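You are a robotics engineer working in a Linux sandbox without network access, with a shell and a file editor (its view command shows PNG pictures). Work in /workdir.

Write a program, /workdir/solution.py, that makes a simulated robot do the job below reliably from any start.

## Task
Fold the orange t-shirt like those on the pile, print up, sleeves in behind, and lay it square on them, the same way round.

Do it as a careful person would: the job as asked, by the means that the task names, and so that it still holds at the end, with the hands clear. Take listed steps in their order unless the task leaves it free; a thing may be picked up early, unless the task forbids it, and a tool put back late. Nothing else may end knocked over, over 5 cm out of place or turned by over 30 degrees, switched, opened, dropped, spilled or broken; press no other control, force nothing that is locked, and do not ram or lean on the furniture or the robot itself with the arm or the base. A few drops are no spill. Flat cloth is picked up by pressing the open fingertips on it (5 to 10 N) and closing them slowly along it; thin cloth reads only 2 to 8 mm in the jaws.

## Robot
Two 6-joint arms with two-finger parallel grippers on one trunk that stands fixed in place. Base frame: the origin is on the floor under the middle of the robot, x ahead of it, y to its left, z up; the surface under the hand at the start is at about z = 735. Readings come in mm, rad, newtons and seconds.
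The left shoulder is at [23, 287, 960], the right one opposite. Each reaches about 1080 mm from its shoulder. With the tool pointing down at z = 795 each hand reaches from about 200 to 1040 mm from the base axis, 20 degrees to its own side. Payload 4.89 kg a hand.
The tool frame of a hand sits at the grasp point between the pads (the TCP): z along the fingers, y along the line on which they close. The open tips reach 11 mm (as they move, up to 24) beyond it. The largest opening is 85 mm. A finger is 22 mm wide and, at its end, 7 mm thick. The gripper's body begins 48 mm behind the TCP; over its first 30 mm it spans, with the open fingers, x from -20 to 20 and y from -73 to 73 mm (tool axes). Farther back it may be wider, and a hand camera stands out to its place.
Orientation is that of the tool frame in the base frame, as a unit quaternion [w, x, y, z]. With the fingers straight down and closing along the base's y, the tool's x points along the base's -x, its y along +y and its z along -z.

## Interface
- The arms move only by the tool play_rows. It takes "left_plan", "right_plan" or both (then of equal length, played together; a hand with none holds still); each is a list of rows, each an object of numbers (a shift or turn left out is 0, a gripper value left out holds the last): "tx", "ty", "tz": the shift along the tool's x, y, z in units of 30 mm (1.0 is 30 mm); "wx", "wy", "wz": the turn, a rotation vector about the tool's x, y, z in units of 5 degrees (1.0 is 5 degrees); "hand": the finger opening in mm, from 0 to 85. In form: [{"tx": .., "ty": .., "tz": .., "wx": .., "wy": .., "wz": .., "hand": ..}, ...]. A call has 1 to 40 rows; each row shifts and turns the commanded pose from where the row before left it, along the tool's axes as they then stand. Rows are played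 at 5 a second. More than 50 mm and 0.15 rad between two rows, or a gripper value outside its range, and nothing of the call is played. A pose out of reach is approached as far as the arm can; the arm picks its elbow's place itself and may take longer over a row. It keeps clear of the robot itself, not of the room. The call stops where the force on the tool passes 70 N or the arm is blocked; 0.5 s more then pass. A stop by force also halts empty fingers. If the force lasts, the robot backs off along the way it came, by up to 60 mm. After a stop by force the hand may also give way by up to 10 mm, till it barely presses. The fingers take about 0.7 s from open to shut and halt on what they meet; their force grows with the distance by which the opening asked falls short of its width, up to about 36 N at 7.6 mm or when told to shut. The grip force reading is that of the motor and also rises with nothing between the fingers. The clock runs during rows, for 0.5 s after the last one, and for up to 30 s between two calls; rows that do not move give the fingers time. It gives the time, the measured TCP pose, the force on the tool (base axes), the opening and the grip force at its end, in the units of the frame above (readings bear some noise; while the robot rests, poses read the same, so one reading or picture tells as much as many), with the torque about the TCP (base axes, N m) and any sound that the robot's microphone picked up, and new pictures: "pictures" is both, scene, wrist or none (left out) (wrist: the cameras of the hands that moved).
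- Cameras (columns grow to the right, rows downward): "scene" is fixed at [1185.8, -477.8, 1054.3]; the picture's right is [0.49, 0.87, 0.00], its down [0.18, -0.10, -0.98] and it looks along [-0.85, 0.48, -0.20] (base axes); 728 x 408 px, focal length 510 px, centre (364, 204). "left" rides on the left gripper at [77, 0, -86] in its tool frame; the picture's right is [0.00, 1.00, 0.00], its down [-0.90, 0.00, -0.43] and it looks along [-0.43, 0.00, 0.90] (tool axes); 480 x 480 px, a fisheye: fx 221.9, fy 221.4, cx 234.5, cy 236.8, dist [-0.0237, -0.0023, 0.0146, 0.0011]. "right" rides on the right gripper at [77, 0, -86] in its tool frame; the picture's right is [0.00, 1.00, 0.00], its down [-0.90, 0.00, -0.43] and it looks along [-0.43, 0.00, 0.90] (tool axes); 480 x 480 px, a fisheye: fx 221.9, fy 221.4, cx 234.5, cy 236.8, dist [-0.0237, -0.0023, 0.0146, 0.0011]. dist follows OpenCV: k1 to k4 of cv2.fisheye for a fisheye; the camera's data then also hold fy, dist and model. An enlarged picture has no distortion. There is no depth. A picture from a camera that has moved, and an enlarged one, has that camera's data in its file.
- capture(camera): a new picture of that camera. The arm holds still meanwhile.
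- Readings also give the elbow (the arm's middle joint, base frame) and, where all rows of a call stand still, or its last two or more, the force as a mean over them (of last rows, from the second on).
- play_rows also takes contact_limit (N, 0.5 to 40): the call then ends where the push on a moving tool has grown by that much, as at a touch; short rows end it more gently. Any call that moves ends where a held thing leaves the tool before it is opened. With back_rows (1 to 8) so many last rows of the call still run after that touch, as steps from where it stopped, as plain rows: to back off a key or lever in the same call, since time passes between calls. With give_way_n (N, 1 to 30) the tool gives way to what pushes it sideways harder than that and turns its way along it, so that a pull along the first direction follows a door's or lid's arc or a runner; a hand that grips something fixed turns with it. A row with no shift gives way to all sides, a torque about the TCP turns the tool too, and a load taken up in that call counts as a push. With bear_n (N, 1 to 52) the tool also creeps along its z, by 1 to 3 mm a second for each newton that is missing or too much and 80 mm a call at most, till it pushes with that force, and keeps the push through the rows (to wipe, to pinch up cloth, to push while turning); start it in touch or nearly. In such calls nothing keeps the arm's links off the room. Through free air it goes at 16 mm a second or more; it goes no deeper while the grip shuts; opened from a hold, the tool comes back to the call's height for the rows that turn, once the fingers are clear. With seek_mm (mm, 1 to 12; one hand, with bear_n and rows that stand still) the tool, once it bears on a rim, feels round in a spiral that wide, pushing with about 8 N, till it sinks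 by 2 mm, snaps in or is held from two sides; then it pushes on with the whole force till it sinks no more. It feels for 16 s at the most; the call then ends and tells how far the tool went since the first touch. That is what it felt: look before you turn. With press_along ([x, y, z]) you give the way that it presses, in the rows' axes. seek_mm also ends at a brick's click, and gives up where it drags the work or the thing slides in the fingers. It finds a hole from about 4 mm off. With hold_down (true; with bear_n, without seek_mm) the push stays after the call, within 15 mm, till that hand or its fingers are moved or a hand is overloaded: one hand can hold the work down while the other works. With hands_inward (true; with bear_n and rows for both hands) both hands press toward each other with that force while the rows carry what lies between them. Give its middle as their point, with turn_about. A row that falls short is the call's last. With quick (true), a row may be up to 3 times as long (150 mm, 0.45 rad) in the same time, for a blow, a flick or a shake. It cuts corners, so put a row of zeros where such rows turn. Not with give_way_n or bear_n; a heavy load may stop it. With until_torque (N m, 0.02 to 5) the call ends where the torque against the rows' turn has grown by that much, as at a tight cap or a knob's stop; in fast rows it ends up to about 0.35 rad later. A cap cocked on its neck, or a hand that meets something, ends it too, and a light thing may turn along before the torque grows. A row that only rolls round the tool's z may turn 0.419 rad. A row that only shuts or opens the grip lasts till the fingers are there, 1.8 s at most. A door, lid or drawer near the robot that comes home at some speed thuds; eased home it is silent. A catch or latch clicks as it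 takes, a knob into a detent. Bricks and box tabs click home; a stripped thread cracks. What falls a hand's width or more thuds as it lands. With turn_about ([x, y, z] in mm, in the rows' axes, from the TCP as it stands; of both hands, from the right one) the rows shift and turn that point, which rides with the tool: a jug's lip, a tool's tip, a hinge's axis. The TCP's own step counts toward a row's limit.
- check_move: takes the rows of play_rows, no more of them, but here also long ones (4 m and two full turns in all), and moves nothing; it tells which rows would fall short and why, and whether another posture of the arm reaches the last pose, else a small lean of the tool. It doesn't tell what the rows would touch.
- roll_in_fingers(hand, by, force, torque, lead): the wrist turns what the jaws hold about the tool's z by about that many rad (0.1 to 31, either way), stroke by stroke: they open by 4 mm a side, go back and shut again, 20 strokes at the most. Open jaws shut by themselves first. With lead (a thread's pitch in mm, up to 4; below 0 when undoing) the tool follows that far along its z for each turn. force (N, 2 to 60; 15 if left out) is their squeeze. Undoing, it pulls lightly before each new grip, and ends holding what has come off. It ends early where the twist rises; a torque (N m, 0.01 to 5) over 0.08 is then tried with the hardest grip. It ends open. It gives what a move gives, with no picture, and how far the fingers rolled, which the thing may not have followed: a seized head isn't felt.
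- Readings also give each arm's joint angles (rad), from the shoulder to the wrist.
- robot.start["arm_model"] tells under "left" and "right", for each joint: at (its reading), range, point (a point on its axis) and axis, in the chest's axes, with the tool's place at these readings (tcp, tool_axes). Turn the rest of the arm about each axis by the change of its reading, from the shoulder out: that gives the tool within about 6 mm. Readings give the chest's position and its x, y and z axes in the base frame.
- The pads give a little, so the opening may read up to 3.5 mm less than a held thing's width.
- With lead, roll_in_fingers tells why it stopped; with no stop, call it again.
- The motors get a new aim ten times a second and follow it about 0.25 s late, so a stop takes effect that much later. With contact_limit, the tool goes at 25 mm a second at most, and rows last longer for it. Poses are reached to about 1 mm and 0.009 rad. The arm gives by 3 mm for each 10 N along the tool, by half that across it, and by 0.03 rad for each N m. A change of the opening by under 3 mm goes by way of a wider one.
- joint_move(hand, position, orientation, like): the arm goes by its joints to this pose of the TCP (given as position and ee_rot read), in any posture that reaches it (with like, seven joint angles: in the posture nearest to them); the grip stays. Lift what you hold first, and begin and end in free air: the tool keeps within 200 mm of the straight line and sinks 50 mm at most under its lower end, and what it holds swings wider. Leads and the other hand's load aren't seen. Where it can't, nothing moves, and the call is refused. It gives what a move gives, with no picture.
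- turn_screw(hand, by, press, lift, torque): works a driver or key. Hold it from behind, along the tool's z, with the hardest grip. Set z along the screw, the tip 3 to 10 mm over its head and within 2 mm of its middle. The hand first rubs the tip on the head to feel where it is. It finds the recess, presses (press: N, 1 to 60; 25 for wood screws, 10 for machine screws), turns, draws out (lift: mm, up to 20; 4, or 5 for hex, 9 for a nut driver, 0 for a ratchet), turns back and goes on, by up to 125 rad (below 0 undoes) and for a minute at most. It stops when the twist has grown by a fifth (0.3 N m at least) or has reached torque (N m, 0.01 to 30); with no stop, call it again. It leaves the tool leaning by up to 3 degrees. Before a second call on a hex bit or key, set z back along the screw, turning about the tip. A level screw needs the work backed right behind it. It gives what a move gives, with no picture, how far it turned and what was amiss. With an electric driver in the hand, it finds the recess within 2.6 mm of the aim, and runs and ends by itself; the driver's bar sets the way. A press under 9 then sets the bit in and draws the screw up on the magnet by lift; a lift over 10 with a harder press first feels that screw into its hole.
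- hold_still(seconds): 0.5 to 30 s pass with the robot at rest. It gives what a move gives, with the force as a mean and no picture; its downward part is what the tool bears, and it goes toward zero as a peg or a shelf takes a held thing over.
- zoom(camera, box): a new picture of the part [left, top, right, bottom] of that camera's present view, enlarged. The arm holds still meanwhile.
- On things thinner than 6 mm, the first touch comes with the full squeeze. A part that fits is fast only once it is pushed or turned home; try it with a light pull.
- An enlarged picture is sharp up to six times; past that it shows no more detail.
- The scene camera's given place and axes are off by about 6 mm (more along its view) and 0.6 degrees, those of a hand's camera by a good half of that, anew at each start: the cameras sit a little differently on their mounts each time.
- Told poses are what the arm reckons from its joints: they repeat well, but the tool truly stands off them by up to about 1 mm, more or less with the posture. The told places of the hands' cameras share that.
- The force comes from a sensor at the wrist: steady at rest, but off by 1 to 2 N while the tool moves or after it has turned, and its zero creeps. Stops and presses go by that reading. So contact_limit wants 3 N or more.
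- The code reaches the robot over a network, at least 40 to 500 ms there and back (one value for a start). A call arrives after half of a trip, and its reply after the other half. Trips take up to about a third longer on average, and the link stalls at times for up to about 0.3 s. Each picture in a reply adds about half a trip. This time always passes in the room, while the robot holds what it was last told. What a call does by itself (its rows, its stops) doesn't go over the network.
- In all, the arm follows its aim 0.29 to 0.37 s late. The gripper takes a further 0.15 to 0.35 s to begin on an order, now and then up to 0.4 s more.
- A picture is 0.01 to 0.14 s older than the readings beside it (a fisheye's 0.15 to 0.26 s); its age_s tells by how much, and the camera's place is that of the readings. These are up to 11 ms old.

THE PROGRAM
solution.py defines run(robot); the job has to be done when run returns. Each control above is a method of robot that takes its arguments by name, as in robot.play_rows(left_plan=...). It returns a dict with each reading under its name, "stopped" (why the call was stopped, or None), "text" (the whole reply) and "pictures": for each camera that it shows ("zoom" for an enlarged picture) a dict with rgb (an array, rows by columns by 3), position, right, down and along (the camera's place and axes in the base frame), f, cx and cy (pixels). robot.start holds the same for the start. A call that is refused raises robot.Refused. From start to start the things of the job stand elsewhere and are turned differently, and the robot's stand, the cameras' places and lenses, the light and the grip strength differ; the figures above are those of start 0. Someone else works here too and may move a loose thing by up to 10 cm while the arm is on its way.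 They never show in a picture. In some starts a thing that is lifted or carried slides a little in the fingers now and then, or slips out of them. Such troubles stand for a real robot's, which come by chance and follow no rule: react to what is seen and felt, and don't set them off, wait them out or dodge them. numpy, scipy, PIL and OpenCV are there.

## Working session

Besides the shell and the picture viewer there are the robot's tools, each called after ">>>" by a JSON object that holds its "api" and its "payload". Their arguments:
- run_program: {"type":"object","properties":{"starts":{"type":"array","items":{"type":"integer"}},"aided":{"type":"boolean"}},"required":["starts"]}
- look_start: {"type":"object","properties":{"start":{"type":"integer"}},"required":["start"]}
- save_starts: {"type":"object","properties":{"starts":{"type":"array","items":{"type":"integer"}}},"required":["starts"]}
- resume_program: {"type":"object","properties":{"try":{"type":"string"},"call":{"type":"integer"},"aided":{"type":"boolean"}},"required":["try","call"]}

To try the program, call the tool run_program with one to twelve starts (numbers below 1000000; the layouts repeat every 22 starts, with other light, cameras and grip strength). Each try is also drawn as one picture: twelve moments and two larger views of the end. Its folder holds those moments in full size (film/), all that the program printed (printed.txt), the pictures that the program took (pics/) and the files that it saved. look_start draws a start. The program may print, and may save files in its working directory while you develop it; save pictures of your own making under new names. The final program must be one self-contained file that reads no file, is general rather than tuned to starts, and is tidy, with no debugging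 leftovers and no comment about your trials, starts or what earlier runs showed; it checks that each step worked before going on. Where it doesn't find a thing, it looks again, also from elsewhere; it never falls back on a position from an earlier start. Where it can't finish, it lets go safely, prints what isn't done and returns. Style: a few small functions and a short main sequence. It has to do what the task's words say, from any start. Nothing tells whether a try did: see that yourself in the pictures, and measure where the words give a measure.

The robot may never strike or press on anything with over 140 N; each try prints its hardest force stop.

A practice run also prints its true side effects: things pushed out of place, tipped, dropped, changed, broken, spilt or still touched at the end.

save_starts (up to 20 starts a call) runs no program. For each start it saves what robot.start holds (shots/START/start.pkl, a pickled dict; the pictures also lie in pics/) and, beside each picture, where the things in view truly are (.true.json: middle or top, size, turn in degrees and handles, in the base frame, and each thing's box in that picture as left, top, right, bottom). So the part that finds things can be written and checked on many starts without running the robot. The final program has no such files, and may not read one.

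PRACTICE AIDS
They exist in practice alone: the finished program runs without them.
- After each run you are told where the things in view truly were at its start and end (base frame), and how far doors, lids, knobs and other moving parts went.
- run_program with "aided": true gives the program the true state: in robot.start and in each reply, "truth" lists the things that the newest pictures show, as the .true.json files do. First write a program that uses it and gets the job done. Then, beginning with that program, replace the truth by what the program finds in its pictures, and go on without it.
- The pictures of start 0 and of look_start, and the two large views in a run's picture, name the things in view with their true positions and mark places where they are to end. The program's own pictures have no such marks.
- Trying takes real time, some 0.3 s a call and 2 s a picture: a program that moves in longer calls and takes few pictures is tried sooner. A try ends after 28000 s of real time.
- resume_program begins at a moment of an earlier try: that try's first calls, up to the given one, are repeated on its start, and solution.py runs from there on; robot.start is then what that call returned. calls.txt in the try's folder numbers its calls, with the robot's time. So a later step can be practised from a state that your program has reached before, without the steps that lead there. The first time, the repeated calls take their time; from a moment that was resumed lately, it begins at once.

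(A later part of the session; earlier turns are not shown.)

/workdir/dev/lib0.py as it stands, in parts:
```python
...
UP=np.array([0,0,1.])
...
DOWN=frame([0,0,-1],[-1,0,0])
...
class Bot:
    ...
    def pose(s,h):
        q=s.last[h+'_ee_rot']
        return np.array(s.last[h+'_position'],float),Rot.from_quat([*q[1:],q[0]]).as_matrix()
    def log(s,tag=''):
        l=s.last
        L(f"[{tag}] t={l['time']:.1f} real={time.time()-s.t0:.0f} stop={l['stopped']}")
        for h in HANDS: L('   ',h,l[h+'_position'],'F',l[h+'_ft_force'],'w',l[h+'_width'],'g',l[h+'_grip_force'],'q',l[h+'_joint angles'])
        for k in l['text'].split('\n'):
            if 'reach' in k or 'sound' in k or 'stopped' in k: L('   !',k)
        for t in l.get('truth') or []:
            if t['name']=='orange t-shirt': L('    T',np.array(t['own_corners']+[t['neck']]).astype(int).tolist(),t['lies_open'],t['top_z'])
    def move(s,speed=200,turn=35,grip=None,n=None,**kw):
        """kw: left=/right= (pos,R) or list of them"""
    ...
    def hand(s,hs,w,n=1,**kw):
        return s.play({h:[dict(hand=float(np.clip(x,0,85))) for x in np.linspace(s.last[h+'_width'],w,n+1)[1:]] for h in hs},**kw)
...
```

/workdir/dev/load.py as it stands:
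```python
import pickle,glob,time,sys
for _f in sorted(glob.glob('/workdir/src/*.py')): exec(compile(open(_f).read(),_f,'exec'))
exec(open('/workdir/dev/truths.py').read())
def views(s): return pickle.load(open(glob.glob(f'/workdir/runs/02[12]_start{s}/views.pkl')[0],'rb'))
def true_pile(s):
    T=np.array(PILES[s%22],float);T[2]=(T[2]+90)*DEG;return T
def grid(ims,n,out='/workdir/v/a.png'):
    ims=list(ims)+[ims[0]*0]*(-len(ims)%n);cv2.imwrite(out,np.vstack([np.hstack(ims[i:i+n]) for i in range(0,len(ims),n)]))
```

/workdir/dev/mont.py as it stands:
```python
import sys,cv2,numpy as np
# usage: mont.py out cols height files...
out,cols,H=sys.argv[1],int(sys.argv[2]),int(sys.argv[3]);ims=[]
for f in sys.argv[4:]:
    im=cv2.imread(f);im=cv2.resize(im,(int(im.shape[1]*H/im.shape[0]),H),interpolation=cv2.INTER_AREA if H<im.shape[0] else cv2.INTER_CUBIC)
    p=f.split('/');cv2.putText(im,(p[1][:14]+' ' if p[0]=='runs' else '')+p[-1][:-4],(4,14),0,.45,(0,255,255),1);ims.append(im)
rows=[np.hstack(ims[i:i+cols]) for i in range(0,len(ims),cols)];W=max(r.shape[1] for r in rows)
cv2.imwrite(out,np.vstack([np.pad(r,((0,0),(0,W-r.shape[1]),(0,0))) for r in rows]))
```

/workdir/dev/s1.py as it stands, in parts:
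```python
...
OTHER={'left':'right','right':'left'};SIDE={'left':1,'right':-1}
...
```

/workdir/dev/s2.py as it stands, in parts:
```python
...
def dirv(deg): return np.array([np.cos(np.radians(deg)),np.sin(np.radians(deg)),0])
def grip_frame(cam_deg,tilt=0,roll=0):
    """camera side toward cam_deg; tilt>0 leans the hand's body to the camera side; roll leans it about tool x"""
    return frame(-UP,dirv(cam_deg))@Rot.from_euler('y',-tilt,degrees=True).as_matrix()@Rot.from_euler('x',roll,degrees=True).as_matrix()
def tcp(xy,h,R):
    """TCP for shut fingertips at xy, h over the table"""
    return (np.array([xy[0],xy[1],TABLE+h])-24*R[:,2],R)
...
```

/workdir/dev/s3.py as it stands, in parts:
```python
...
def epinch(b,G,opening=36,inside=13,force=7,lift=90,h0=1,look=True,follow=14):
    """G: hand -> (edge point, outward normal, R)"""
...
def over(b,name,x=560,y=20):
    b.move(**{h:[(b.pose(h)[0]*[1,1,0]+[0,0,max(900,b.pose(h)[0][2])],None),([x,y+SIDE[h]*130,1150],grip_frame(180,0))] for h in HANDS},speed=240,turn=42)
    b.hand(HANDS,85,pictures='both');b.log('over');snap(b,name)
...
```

```bash
cd /workdir
cat > dev/e.py <<'E'
def lean(n,deg): return Rot.from_rotvec(np.cross(UP,n)*np.radians(deg)).as_matrix()
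def run(robot):
    b=Bot(robot)
    for h in ('left','right'):
        s=SIDE[h];p,R=b.pose(h);p=p+24*R[:,2];f=27+s*100;r=abs(p[1]-f);W=[]
        for a in np.linspace(0,1,7)[1:]:
            W.append(tcp((p[0]-15*a,f+s*r*np.cos(a*np.pi)),.85*r*np.sin(a*np.pi)+14+8*a,lean(dirv(-31*s),8*a)@grip_frame(s*(90+149*a),25*(1-a))))
        b.move(**{h:W},pictures='both',turn=42);b.log('folded');b.hand([h],36,pictures='wrist');p,R=b.pose(h)
        b.move(**{h:[(p+dirv(-31*s)*15+UP*25,R),(p+dirv(-31*s)*15+UP*90,R),([600,s*300,1100],DOWN)]},speed=240,turn=42);b.log('away')
    over(b,'sleeves',720)
    for h,k in (('left',1),('right',0)):
        s=SIDE[h];c=np.array([t for t in b.last['truth'] if t['name']=='orange t-shirt'][0]['own_corners'][k])
        b.move(**{OTHER[h]:([500,-s*350,1150],None)},speed=240)
        G=epinch(b,{h:(c[:2]+[22,0],dirv(90*s),grip_frame(180))});p=G[h][0];e=np.array([448,27+s*58,0]);W=[]
        for a in np.linspace(0,1,7)[1:]:
            W.append(tcp(p+(e-p)*(1-np.cos(a*np.pi))/2,36*np.sin(a*np.pi)+16*a,lean(dirv(-90*s),35*a)@grip_frame(180)))
        b.move(**{h:W},pictures='wrist',turn=42);b.log('folded');b.hand([h],34,pictures='wrist');p,R=b.pose(h)
        b.move(**{h:[(p+dirv(-90*s)*15-R[:,2]*25,R),(p+dirv(-90*s)*30+UP*90,DOWN),([600,s*200,1100],DOWN)]},speed=240,turn=42,pictures='wrist');b.log('away')
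    over(b,'hems',720)
E
cat dev/lib0.py dev/s1.py dev/s2.py dev/s3.py dev/e.py > solution.py
```

```text
(no output)
```

>>> {"api": "resume_program", "payload": {"try": "013_start42", "call": 32, "aided": true}}

```text
start 42: the program ran to its end; ended at 142 s after 26 calls; force stops 0; side effects: cs leaflet was pushed out of place; picture: runs/023_start42/film.png
truly, at the start (base frame, mm): orange t-shirt middle [478.0, 19.0, 765.0], its own corners (two of the hem, then the upper outer ends) [[409.0, 61.0, 737.0], [458.0, -6.0, 740.0], [441.0, -60.0, 736.0], [450.0, 120.0, 736.0]], the middle of its top edge [565.0, -33.0, 744.0], 18% lying open; leaflet middle [738.0, 530.0, 868.0], turned -90.0 degrees; folded orange t-shirt middle [504.0, -329.0, 766.0], turned -63.0 degrees; walnut front plate middle [545.0, 470.0, 745.0], turned -88.0 degrees; folded orange t-shirt middle [511.0, -320.0, 745.0], turned -65.0 degrees; copper dome tweeter middle [415.0, 450.0, 744.0], turned -90.0 degrees; felt damper middle [415.0, 510.0, 755.0], turned -90.0 degrees; birch driver board middle [545.0, 630.0, 743.0], turned -92.0 degrees
truly, at the end (base frame, mm): orange t-shirt middle [673.0, 26.0, 745.0], its own corners (two of the hem, then the upper outer ends) [[426.0, -24.0, 757.0], [427.0, 72.0, 752.0], [734.0, 15.0, 751.0], [733.0, 54.0, 768.0]], the middle of its top edge [898.0, 15.0, 737.0], 48% lying open
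```

```bash
cd /workdir; D=runs/$(ls runs|tail -1); grep -E '^\[|!|T \[' $D/log.txt| cut -c1-130 ; python3 dev/mont.py v/a.png 3 440 $D/o_sleeves_right.png $D/o_hems_right.png $(ls $D/pics/*scene.png | tail -1)
```

```text
[folded] t=87.1 real=46 stop=None
    T [[429, -123, 737], [459, 202, 737], [744, 27, 765], [809, -245, 738], [896, 11, 737]] 0.77 774.0
[away] t=91.7 real=78 stop=None
    T [[429, -123, 737], [459, 202, 737], [741, 15, 762], [810, -244, 739], [896, 11, 737]] 0.77 774.0
[folded] t=97.2 real=115 stop=None
    T [[479, -140, 737], [460, 202, 737], [742, 20, 751], [745, 43, 778], [899, 13, 737]] 0.55 779.0
[away] t=100.1 real=134 stop=None
   ! right hand out of reach, approached as far as the arm can: row 3 (row 3: joint 3 at its end (1 is at the shoulder); short by 
    T [[479, -140, 737], [460, 202, 737], [741, 19, 755], [747, 59, 769], [899, 13, 737]] 0.56 782.0
[over] t=102.6 real=140 stop=None
    T [[479, -140, 737], [460, 202, 737], [741, 19, 755], [747, 59, 769], [899, 13, 737]] 0.56 782.0
[near] t=109.4 real=146 stop=None
    T [[479, -140, 737], [460, 202, 737], [741, 19, 755], [747, 59, 769], [899, 13, 737]] 0.56 782.0
[pinched] t=114.5 real=167 stop=None
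    T [[478, -140, 737], [464, 178, 745], [741, 19, 755], [747, 59, 769], [899, 13, 737]] 0.55 782.0
[folded] t=116.4 real=179 stop=None
    T [[479, -141, 737], [428, 83, 758], [740, 19, 755], [745, 58, 770], [898, 15, 737]] 0.51 782.0
[away] t=121.2 real=194 stop=None
    T [[480, -142, 737], [427, 73, 752], [740, 19, 755], [745, 58, 770], [898, 15, 737]] 0.51 782.0
[near] t=125.2 real=199 stop=None
    T [[480, -142, 737], [427, 73, 752], [740, 19, 755], [745, 58, 770], [898, 15, 737]] 0.51 782.0
[pinched] t=129.7 real=213 stop=None
    T [[481, -115, 740], [427, 73, 752], [740, 19, 755], [745, 58, 769], [898, 15, 737]] 0.5 782.0
[folded] t=131.6 real=224 stop=None
    T [[425, -35, 753], [427, 72, 752], [734, 14, 751], [733, 54, 769], [898, 15, 737]] 0.48 784.0
[away] t=137.2 real=239 stop=None
    T [[426, -24, 757], [427, 72, 752], [734, 15, 751], [733, 54, 768], [898, 15, 737]] 0.48 784.0
[over] t=141.5 real=244 stop=None
    T [[426, -24, 757], [427, 72, 752], [734, 15, 751], [733, 54, 768], [898, 15, 737]] 0.48 784.0
```

View /workdir/v/a.png

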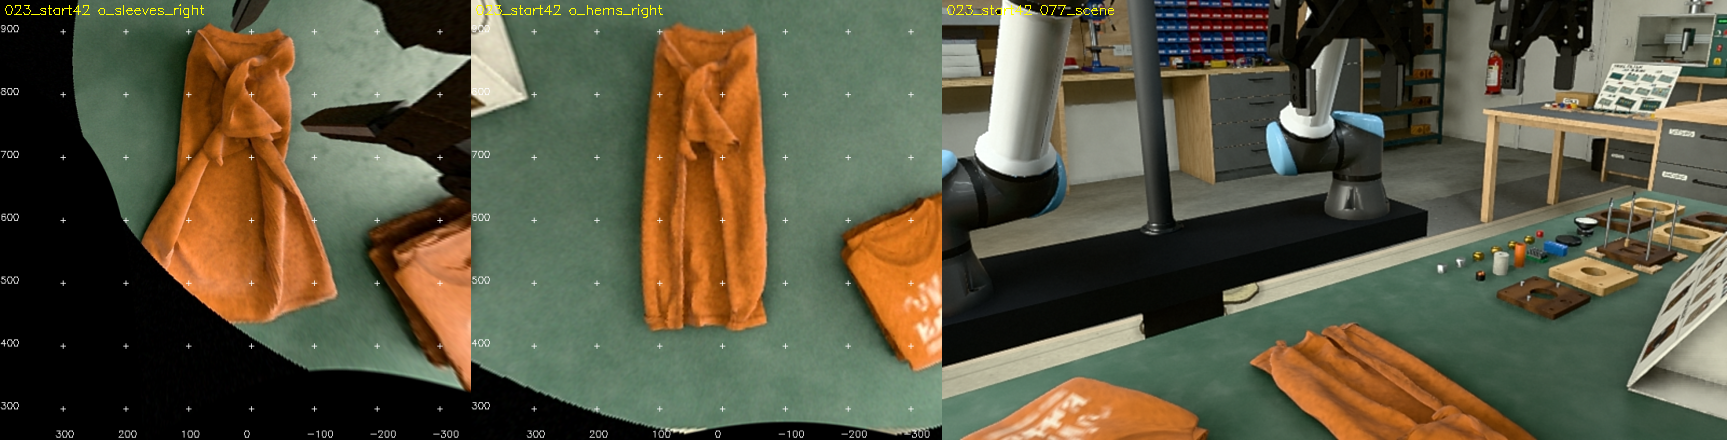

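```bash
cd /workdir && ls -la . src dev && ls runs && cat src/a_base.py src/b_arms.py
```

```text
.:
total 56
drwxr-xr-x  9 agent agent  4096 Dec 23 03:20 .
drwxr-xr-x 22 root  root   4096 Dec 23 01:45 ..
drwxr-xr-x  2 agent agent  4096 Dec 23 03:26 dev
drwxr-xr-x  2 agent agent  4096 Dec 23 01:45 pics
drwxr-xr-x 68 agent agent  4096 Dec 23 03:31 runs
drwxr-xr-x 36 agent agent  4096 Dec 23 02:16 shots
-rw-r--r--  1 agent agent 13116 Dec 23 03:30 solution.py
drwxr-xr-x  2 agent agent  4096 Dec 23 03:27 src
drwxr-xr-x  3 agent agent  4096 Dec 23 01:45 start0
drwxr-xr-x  2 agent agent  4096 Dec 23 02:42 v

dev:
total 68
drwxr-xr-x 2 agent agent 4096 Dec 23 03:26 .
drwxr-xr-x 9 agent agent 4096 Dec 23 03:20 ..
-rw-r--r-- 1 agent agent 1459 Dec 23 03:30 e.py
-rw-r--r-- 1 agent agent 2691 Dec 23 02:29 e008.py
-rw-r--r-- 1 agent agent  295 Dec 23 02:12 flip.py
-rw-r--r-- 1 agent agent 1871 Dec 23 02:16 ids.py
-rw-r--r-- 1 agent agent  881 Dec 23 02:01 kin.py
-rw-r--r-- 1 agent agent 3982 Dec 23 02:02 lib0.py
-rw-r--r-- 1 agent agent  509 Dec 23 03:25 load.py
-rw-r--r-- 1 agent agent  365 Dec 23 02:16 mkids.py
-rw-r--r-- 1 agent agent  606 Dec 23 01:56 mont.py
-rw-r--r-- 1 agent agent  733 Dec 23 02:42 orth.py
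-rw-r--r-- 1 agent agent 3213 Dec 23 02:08 s1.py
-rw-r--r-- 1 agent agent 1948 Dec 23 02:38 s2.py
-rw-r--r-- 1 agent agent 2514 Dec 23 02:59 s3.py
-rw-r--r-- 1 agent agent  404 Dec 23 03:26 truths.py
-rw-r--r-- 1 agent agent 1212 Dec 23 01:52 vis.py

src:
total 36
drwxr-xr-x 2 agent agent 4096 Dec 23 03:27 .
drwxr-xr-x 9 agent agent 4096 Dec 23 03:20 ..
-rw-r--r-- 1 agent agent 4710 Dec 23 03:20 a_base.py
-rw-r--r-- 1 agent agent 3512 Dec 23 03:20 b_arms.py
-rw-r--r-- 1 agent agent 3862 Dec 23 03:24 c_vision.py
-rw-r--r-- 1 agent agent 3067 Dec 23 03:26 d_room.py
-rw-r--r-- 1 agent agent 4317 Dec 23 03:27 e_plan.py
003_start4
004_start1
004_start20
004_start23
004_start4
005_start0
005_start1
005_start12
005_start15
005_start2
005_start20
005_start23
005_start4
005_start5
005_start7
005_start8
005_start9
006_start1
006_start2
006_start20
006_start4
006_start7
008_start20
008_start26
008_start4
008_start42
008_start48
008_start64
008_start70
008_start86
008_start92
009_start42
010_start42
011_start42
012_start42
013_start42
014_start42
015_start42
016_start42
017_start42
018_start42
019_start42
020_start42
021_start0
021_start1
021_start10
021_start2
021_start3
021_start4
021_start5
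021_start6
021_start7
021_start8
021_start9
022_start11
022_start12
022_start13
022_start14
022_start15
022_start16
022_start17
022_start18
022_start19
022_start20
022_start21
023_start42
"""Fold the crumpled t-shirt like those on the pile and lay it square on them.

Lengths are in mm and angles in rad, in the base frame.
"""
from collections import namedtuple
from itertools import permutations, product

import cv2
import numpy as np
from scipy import ndimage, optimize
from scipy.spatial.transform import Rotation

TABLE = 735.0
UP = np.array([0.0, 0.0, 1.0])
DEG = np.pi / 180


class Setback(Exception):
    """A step did not work out; the shirt has to be looked at anew."""


# ---------------------------------------------------------------- geometry

def norm(v):
    return np.linalg.norm(v, axis=-1)


def unit(v):
    return v / (norm(v)[..., None] + 1e-9)


def dot(a, b):
    return (a * b).sum(-1)


def wrap(angle):
    return (angle + np.pi) % (2 * np.pi) - np.pi


def heading(v):
    return np.arctan2(v[..., 1], v[..., 0])


def toward(angle):
    return np.stack([np.cos(angle), np.sin(angle)], -1)


def at(xy, z):
    """Points of the plane, put at the height z."""
    xy = np.asarray(xy, float)
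    return np.stack(np.broadcast_arrays(xy[..., 0], xy[..., 1], z), -1)


def turn(vector):
    vector = np.asarray(vector, float)
    return Rotation.from_rotvec(vector.reshape(-1, 3)).as_matrix().reshape(vector.shape + (3,))


def placed(points, pose):
    """Points of a flat thing's own frame on the table; pose is (x, y, heading)."""
    points = np.asarray(points, float)
    return pose[:2] + points[..., :1] * toward(pose[2]) + points[..., 1:] * toward(pose[2] + np.pi / 2)


def relative(points, pose):
    return (points - pose[:2]) @ np.column_stack([toward(pose[2]), toward(pose[2] + np.pi / 2)])


# ---------------------------------------------------------------- arm model

HANDS = ("left", "right")
MIRROR = {"left": np.array([1.0, -1.0, 1.0]), "right": np.ones(3)}
SHOULDER = np.array([60.0, -420.0, 960.0])
UPPER_ARM, FOREARM, WRIST_SIDE, WRIST_OUT, TOOL = 425.0, 392.0, 134.0, 100.0, 242.0
FINGERTIP = 24.0
JOINT_LOW = np.array([-1.5, -1.2, 0.12, -1.0, 0.3, -3.0])
JOINT_HIGH = np.array([1.7, 1.9, 2.7, 4.65, 2.8, 3.0])
CAMERA = np.array([77.0, 0.0, -86.0])
PARKED = np.array([-0.35, -0.25, 1.6, 1.35, np.pi / 2, 0.0])
HAND_BALLS = np.array([[0, 0, -285], [0, 0, -242], [0, 0, -190], [0, 0, -140], [0, 0, -95],
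                       [0, 36, -50], [0, -36, -50], [84, 0, -98]])
BALL_RADII = np.array([65, 65, 55, 48, 48, 48, 52, 52, 52, 45, 52, 45, 48, 48, 32, 32, 28])


def joints_for(hand, tcp, axes):
    """Joint angles that put the tool at these poses; the elbow comes out straight where it can't."""
    z, x = axes[..., 2] * MIRROR[hand], axes[..., 0] * MIRROR[hand]
    wrist = tcp * MIRROR[hand] - TOOL * z - SHOULDER
    q0 = heading(wrist) - np.arcsin(np.minimum(1, WRIST_SIDE / norm(wrist[..., :2])))
    ahead, side = at(toward(q0), 0), at(toward(q0 + np.pi / 2), 0)
    link = unit(np.cross(z, side))
    wrist = wrist - WRIST_OUT * link
    out, high = dot(wrist, ahead), wrist[..., 2]
    q2 = np.arccos(np.clip((out**2 + high**2 - UPPER_ARM**2 - FOREARM**2) / (2 * UPPER_ARM * FOREARM), -1, 1))
    q1 = np.arctan2(out, high) - np.arctan2(FOREARM * np.sin(q2), UPPER_ARM + FOREARM * np.cos(q2))
    q3 = wrap(q1 + q2 + np.arctan2(link[..., 2], dot(link, ahead)) - 1.8) + 1.8
    q4 = np.arccos(np.clip(dot(z, side), -1, 1))
    q5 = np.arctan2(dot(np.cross(x, link), z), -dot(link, x))
    return np.stack([q0, q1, q2, q3, q4, q5], -1)


def arm_at(hand, q):
    """For joint angles q: the TCP, the tool's axes, and the middles of balls that cover the arm."""
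    q0, q1, q2, q3, q4, q5 = np.moveaxis(q, -1, 0)[..., None]
    ahead = at(toward(q0[..., 0]), 0)
    side = np.cross(UP, ahead)
    elbow = SHOULDER + UPPER_ARM * (np.sin(q1) * ahead + np.cos(q1) * UP)
    fore = FOREARM * (np.sin(q1 + q2) * ahead + np.cos(q1 + q2) * UP)
    link = np.cos(q3 - q1 - q2) * ahead + np.sin(q3 - q1 - q2) * UP
    z = np.cos(q4) * side + np.sin(q4) * np.cross(side, link)
    x = -np.cos(q5) * link - np.sin(q5) * np.cross(z, link)
    wrist = elbow + fore + WRIST_SIDE * side
    arm = [elbow + 40 * side, elbow + 150 * side, (elbow + SHOULDER) / 2 + 138 * side, elbow + fore / 4,
           elbow + fore / 2, elbow + fore * 3 / 4, elbow + fore, wrist - 30 * link, wrist + 30 * link]
    tcp, x, z = (v * MIRROR[hand] for v in (wrist + WRIST_OUT * link + TOOL * z, x, z))
    axes = np.stack([x, np.cross(z, x), z], -1)
    on_hand = tcp[..., None, :] + HAND_BALLS @ np.swapaxes(axes, -1, -2)
    return tcp, axes, np.concatenate([np.stack(arm, -2) * MIRROR[hand], on_hand], -2)


def gap_between(balls, others):
    gaps = norm(balls[..., :, None, :] - others[..., None, :, :]) - BALL_RADII - BALL_RADII[:, None]
    return gaps.min((-1, -2))


# ---------------------------------------------------------------- moving

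def rows_along(start, tcps, axes, counts):
    """Rows that lead from the pose start through the given poses, so many for each."""
    rows = []
    here, facing = start
    for goal, goal_axes, count in zip(tcps, axes, counts):
        spin = Rotation.from_matrix(facing.T @ goal_axes).as_rotvec() / count
        for _ in range(count):
            step = np.r_[facing.T @ (goal - here) / count / 30, spin / (5 * DEG)]
            rows.append(dict(zip(("tx", "ty", "tz", "wx", "wy", "wz"), step.tolist())))
            facing = facing @ turn(spin)
        here = goal
    return rows


class Arms:
    """The robot's two arms and their newest readings."""

    def __init__(self, robot):
        self.robot = robot
        self.state = robot.start

    def pose(self, hand):
        axes = Rotation.from_quat(np.roll(self.state[hand + "_ee_rot"], -1)).as_matrix()
        return np.array(self.state[hand + "_position"]), axes

    def joints(self, hand):
        return np.delete(self.state[hand + "_joint angles"], 2)

    def push(self, hand):
        return self.state[hand + "_ft_force"][2]

    def holds(self, hand):
        return 0.3 < self.state[hand + "_width"] < 25

    def picture(self, hand):
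        return self.robot.capture(camera=hand)["pictures"][hand]

    def play(self, rows, **options):
        """Play rows for one hand or both; tell whether they ran to their end."""
        for first in range(0, max(map(len, rows.values())), 40):
            plans = {hand + "_plan": plan[first:first + 40] for hand, plan in rows.items()}
            self.state = self.robot.play_rows(**plans, **options)
            if self.state["stopped"] or "out of reach" in self.state["text"]:
                return False
        return True

    def move(self, paths, speed=240, opening=None, **options):
        """Lead each hand through its (TCPs, axes), in step with the other."""
        counts = 1
        for hand, (tcps, axes) in paths.items():
            here, facing = self.pose(hand)
            spins = Rotation.from_matrix(np.swapaxes([facing, *axes[:-1]], 1, 2) @ axes).magnitude()
            shifts = norm(np.diff([here, *tcps], axis=0))
            counts = np.maximum(counts, np.ceil(np.maximum(shifts * 5 / speed, spins / 0.147)).astype(int))
        rows = {hand: rows_along(self.pose(hand), *path, counts) for hand, path in paths.items()}
        if opening is not None:
            for plan in rows.values():
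                plan[0]["hand"] = opening
        return self.play(rows, **options)

    def shift(self, shifts, **options):
        """Move each hand by its vector without turning it."""
        return self.move({hand: ([self.pose(hand)[0] + by], [self.pose(hand)[1]]) for hand, by in shifts.items()},
                         **options)

    def swing(self, goals, **options):
        """Move each arm evenly by its joints to the given angles."""
        for count in range(2, 200):
            paths = {hand: arm_at(hand, np.linspace(self.joints(hand), q, count))[:2] for hand, q in goals.items()}
            if all(norm(np.diff(tcps, axis=0)).max() < 45 and norm(np.diff(axes, axis=0).reshape(-1, 9)).max() < 0.2
                   for tcps, axes in paths.values()):
                return self.move({hand: (tcps[1:], axes[1:]) for hand, (tcps, axes) in paths.items()}, **options)

    def set_fingers(self, hands, opening):
        return self.play({hand: [{"hand": opening}] for hand in hands})
```

```bash
cd /workdir && cat src/c_vision.py src/d_room.py src/e_plan.py
```

```text
# ---------------------------------------------------------------- seeing

CELL = 2.5
CORNER = np.array([150.0, -850.0])
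GROUND = CORNER + CELL * np.moveaxis(np.mgrid[:460, :820], 0, -1)


def colours_at(picture, points):
    """The colours that a hand camera shows at a grid of points; black where it can't see."""
    x, y, z = ((points - picture["position"]) @ np.array(picture[axis]) for axis in ("right", "down", "along"))
    radius = np.hypot(x, y) + 1e-9
    angle = np.arctan2(radius, z)
    bent = angle * np.polyval([*picture["dist"][::-1], 1], angle**2) / radius
    u, v = picture["f"] * bent * x, picture["fy"] * bent * y
    seen = (angle < 1.05) & ((v < 22) | ((abs(u) < 50) & (v < 110)))
    colours = cv2.remap(cv2.GaussianBlur(picture["rgb"], (0, 0), 0.7), np.float32(u + picture["cx"]),
                        np.float32(v + picture["cy"]), cv2.INTER_LINEAR)
    return np.moveaxis(np.float32(colours) * seen[..., None], -1, 0)


def is_orange(colours):
    r, g, b = colours + 3
    return (r > 25) & (g < 0.76 * r) & (b < 0.64 * r) & (g - b < 0.56 * (r - b)) & (g - b > 0.1 * (r - b))


def is_table(colours):
    r, g, b = colours
    return (g > 20) & (g > 1.1 * r + 2) & (g > b)


def value_at(grid, xy, cell=CELL):
    """A map of the table, read at these points."""
    index = np.moveaxis((np.asarray(xy) - CORNER) / cell, -1, 0)
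    return ndimage.map_coordinates(grid, index.reshape(2, -1), order=1, mode="nearest").reshape(index.shape[1:])


def depth_in(mask):
    """How far each cell lies inside the mask; below zero outside."""
    inside, outside = (cv2.distanceTransform(np.uint8(m), cv2.DIST_L2, 0) for m in (mask, ~mask))
    return np.where(mask, inside - 0.5, 0.5 - outside) * CELL


def largest(mask):
    labels, count = ndimage.label(mask)
    return labels == 1 + np.bincount(labels.ravel())[1:].argmax() if count else mask


def trace(corners, step=12):
    """Points along the line through these corners."""
    corners = np.asarray(corners, float)
    lengths = np.r_[0, np.cumsum(norm(np.diff(corners, axis=0)))]
    marks = np.linspace(0, lengths[-1], int(lengths[-1] / step) + 1)
    return np.column_stack([np.interp(marks, lengths, column) for column in corners.T])


def rectangle(size):
    return trace(np.array([[1, 1], [1, -1], [-1, -1], [-1, 1], [1, 1]]) * size / 2)


def refine(outline, depth, pose):
    """The pose near the given one at which the outline lies best on the border of a depth map."""
    return optimize.least_squares(lambda p: value_at(depth, placed(outline, p)), pose,
                                  loss="cauchy", f_scale=5, x_scale=[1, 1, 0.005]).x


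def locate(outline, depth):
    """The best pose for an outline whose origin lies in the cloth, and its mean misfit."""
    def misfit(points):
        return np.minimum(abs(value_at(depth, points)), 20).mean(-1)

    spots = GROUND[::4, ::4][depth[::4, ::4] >= min(30, depth[::4, ::4].max())]
    angles = np.arange(0, 360, 6) * DEG
    scores = np.array([misfit(spots[:, None] + placed(outline, np.r_[0, 0, angle])) for angle in angles])
    poses = [refine(outline, depth, np.r_[spots[scores[i].argmin()], angles[i]]) for i in scores.min(1).argsort()[:6]]
    best = min(poses, key=lambda pose: misfit(placed(outline, pose)))
    return best, misfit(placed(outline, best))


def cloth_in(picture, height):
    """Maps of the cloth and of the print on it, for cloth that lies so high over the table."""
    colours = colours_at(picture, at(GROUND, TABLE + height))
    orange = is_orange(colours)
    cloth = ndimage.binary_opening(ndimage.binary_fill_holes(orange) & ~is_table(colours), iterations=2)
    whiteness = (colours[2] + 3) / (colours[0] + 3)
    plain = np.median(whiteness[orange]) if orange.any() else 0
    return cloth, ndimage.binary_erosion(cloth, iterations=5) & (whiteness > plain + 0.4 * (1 - plain))


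# ---------------------------------------------------------------- the table and what stands on it

FOLDED = np.array([226.0, 200.0])
PILE_HEIGHT = 41.0
VOXEL = 10.0


def find_pile(cloth, ink):
    """The pose of the pile, heading for its collars, and how badly its outline fits."""
    depth = depth_in(cloth)
    pose, _ = locate(rectangle(FOLDED), depth)
    marks = relative(GROUND[ink], pose)
    marks = marks[norm(marks) < 100]
    if len(marks) < 100:
        return pose, np.inf
    pose[2] += np.round(heading(-marks.mean(0)) / (np.pi / 2)) * np.pi / 2
    pose = refine(rectangle(FOLDED), depth, pose)
    return pose, np.median(abs(value_at(depth, placed(rectangle(FOLDED), pose))))


class Room:
    """Where the table is free, and how far everything is from the other things on it."""

    def __init__(self, pictures):
        views = [colours_at(picture, at(GROUND, TABLE)) for picture in pictures]
        seen = sum(view.any(0) for view in views)
        bare = sum(map(is_table, views)) >= np.clip(seen / 2, 1, 2)
        bare = largest(ndimage.binary_opening(bare, iterations=2))
        hull = cv2.convexHull(np.int32(np.argwhere(bare)[:, ::-1]))
        self.table = depth_in(cv2.fillConvexPoly(np.zeros(bare.shape, np.uint8), hull, 1) > 0)
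        orange = ndimage.binary_fill_holes(sum(map(is_orange, views)) > seen / 2)
        labels, count = ndimage.label(depth_in(orange) > 30)
        areas = np.bincount(labels.ravel()) * CELL**2
        self.cloth = depth_in((labels > 0) & (areas[labels] > 9000)) > -30
        things = ndimage.binary_opening(~bare & (self.table > 25) & (depth_in(self.cloth) < -45))
        self.free = np.minimum(self.table, -depth_in(things))
        self.heights = self.heights_of(depth_in(things)[::4, ::4] > -15, pictures)
        self.pile = None
        self.space = self.space_over(self.heights)

    @staticmethod
    def heights_of(things, pictures):
        """A thing ends where the table shows behind it."""
        levels = np.arange(40, 330, VOXEL)
        points = at(GROUND[::4, ::4][things][:, None], TABLE + levels)
        empty = np.any([is_table(colours_at(picture, points)) for picture in pictures], 0)
        heights = np.zeros(things.shape)
        heights[things] = np.where(empty, levels, levels[-1]).min(1)
        return ndimage.maximum_filter(heights, 3) * things

    @staticmethod
    def space_over(heights):
        return ndimage.distance_transform_edt(np.arange(0, 560, VOXEL) > heights[..., None]) * VOXEL

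    def set_pile(self, pose):
        self.pile = pose
        self.off_pile = (abs(relative(GROUND, pose)) - FOLDED / 2 - 12).max(-1)
        self.space = self.space_over(np.maximum(self.heights, PILE_HEIGHT * (self.off_pile[::4, ::4] < 0)))

    def clearance(self, balls):
        """How far an arm stays from the table and the things on it."""
        index = np.rint((balls - [*CORNER, TABLE]) / VOXEL).astype(int)
        index = np.clip(index, 0, np.array(self.space.shape) - 1)
        return (self.space[tuple(np.moveaxis(index, -1, 0))] - BALL_RADII).min(-1)


# ---------------------------------------------------------------- planning a grip and its way

# Where the shut fingertips go, beginning at the pinch. yaw is the heading of the gripped edge's outward
# normal, lean tips the hand that way, and ease tells how freely it may tip toward its shoulder for reach.
Way = namedtuple("Way", "tips yaw lean ease")
Grip = namedtuple("Grip", "way tcps axes")

# Ways to hold the hand: the camera's side, the tilt along the edge, the tip for reach, the share of the lean.
STYLES = np.array(list(product((1, -1), np.array([0, 18, -18, 28, -30, 37, -42, -54]) * DEG,
                               np.array([0, 20, 40, 62]) * DEG, (1, 0.3))))
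STYLE_COST = (STYLES[:, 1] / 0.7)**2 + (STYLES[:, 2] / 0.9)**2 + (1 - STYLES[:, 3])
BITE = 27.0


def postures(room, hand, way):
    """The best styles in which this hand can go the way: their costs, TCPs, axes and balls."""
    side, tilt, ease, share = STYLES.T[..., None, None]
    homeward = at(unit((SHOULDER * MIRROR[hand] - way.tips)[:, :2]), 0)
    lean = np.where(np.arange(len(way.lean))[:, None], share, 1) * way.lean[:, None]
    axes = (turn(ease * way.ease[:, None] * np.cross(UP, homeward)) @ turn(way.yaw[:, None] * UP)
            @ turn(lean * [0, 1, 0]) @ turn(-side * tilt * [1, 0, 0])
            @ turn(side * np.pi / 2 * UP) @ np.diag([1, -1, -1]))
    tcps = way.tips - FINGERTIP * axes[..., 2]
    q = joints_for(hand, tcps, axes)
    fine = ((q > JOINT_LOW) & (q < JOINT_HIGH)).all((1, 2)) & (abs(np.diff(q, axis=1)) < 2).all((1, 2))
    balls = arm_at(hand, q[fine])[2]
    clear = room.clearance(balls).min(1)
    cost = STYLE_COST[fine] + crowding(clear, 8, 30) + crowding(q[fine, :, 2].min(1), 0.22, 0.5)
    best = [i for i in cost.argsort()[:16] if cost[i] < np.inf]
    return cost[best], tcps[fine][best], axes[fine][best], balls[best]


def crowding(gap, least, ample):
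    return np.where(gap < least, np.inf, 1.5 * np.clip((ample - gap) / (ample - least), 0, 1))


def plan(room, ways):
    """Give each of one or two ways to a hand: the cost and the grip of each hand; infinite if it can't be done."""
    best = np.inf, None
    for hands in permutations(HANDS, len(ways)):
        options = [postures(room, hand, way) for hand, way in zip(hands, ways)]
        cost = options[0][0]
        if len(ways) == 2:
            cost = cost[:, None] + options[1][0] + crowding(
                gap_between(options[0][3][:, None], options[1][3]).min(-1), 12, 50)
        if cost.size and cost.min() < best[0]:
            picks = np.unravel_index(cost.argmin(), cost.shape)
            best = cost.min(), {hand: Grip(way, option[1][i], option[2][i])
                                for hand, way, option, i in zip(hands, ways, options, picks)}
    return best


def fold_way(edge, outward, flap, thickness, pull=0.0):
    """Turn a flap of that width over, from a point of its edge; pull first draws the whole shirt along."""
    angles = np.array([0, 35, 65, 90, 120, 150, 180]) * DEG
    radius = flap - BITE
    along = np.where(angles > 0, pull, 0) + radius * np.cos(angles) - flap
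    high = 0.85 * radius * np.sin(angles) + thickness * angles / np.pi
    return Way(at(edge + along[:, None] * toward(outward), TABLE + high), np.full(7, outward),
               -35 * DEG * angles / np.pi, np.array([0, 0.3, 0.6, 0.7, 0.7, 0.5, 0.4]))


def hang_ways(holds, source, target, drop, spin, floor=0.0):
    """Lift the cloth till it hangs free, turn it by spin, and trail it down onto the table.

    holds are the gripped points (x, y, yaw) in a frame that is carried from the pose source to the pose target;
    the cloth ends up stretched out behind that frame.
    """
    ahead = np.r_[toward(target[2]), 0]
    end = np.r_[target[:2], source[2] + spin]
    start = end - (drop + 15) * ahead
    poses = [source, *np.linspace(source, start, 5), start + 0.5 * drop * ahead, end - 35 * ahead, end]
    high = np.r_[0, 0.55 * drop, [drop + 60] * 3, floor + np.array([drop + 15, 0.62 * drop, 45, 18])]
    lean = np.r_[np.zeros(6), 15, 25, 30] * DEG
    ease = np.r_[0, 0.7, 1, 1, 1, 1, 0.8, 0.5, 0.45]
    return [Way(at([placed(hold[:2] - BITE * toward(hold[2]), pose) for pose in poses], TABLE + high),
                np.array(poses)[:, 2] + hold[2], lean, ease) for hold in np.asarray(holds, float)]
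```

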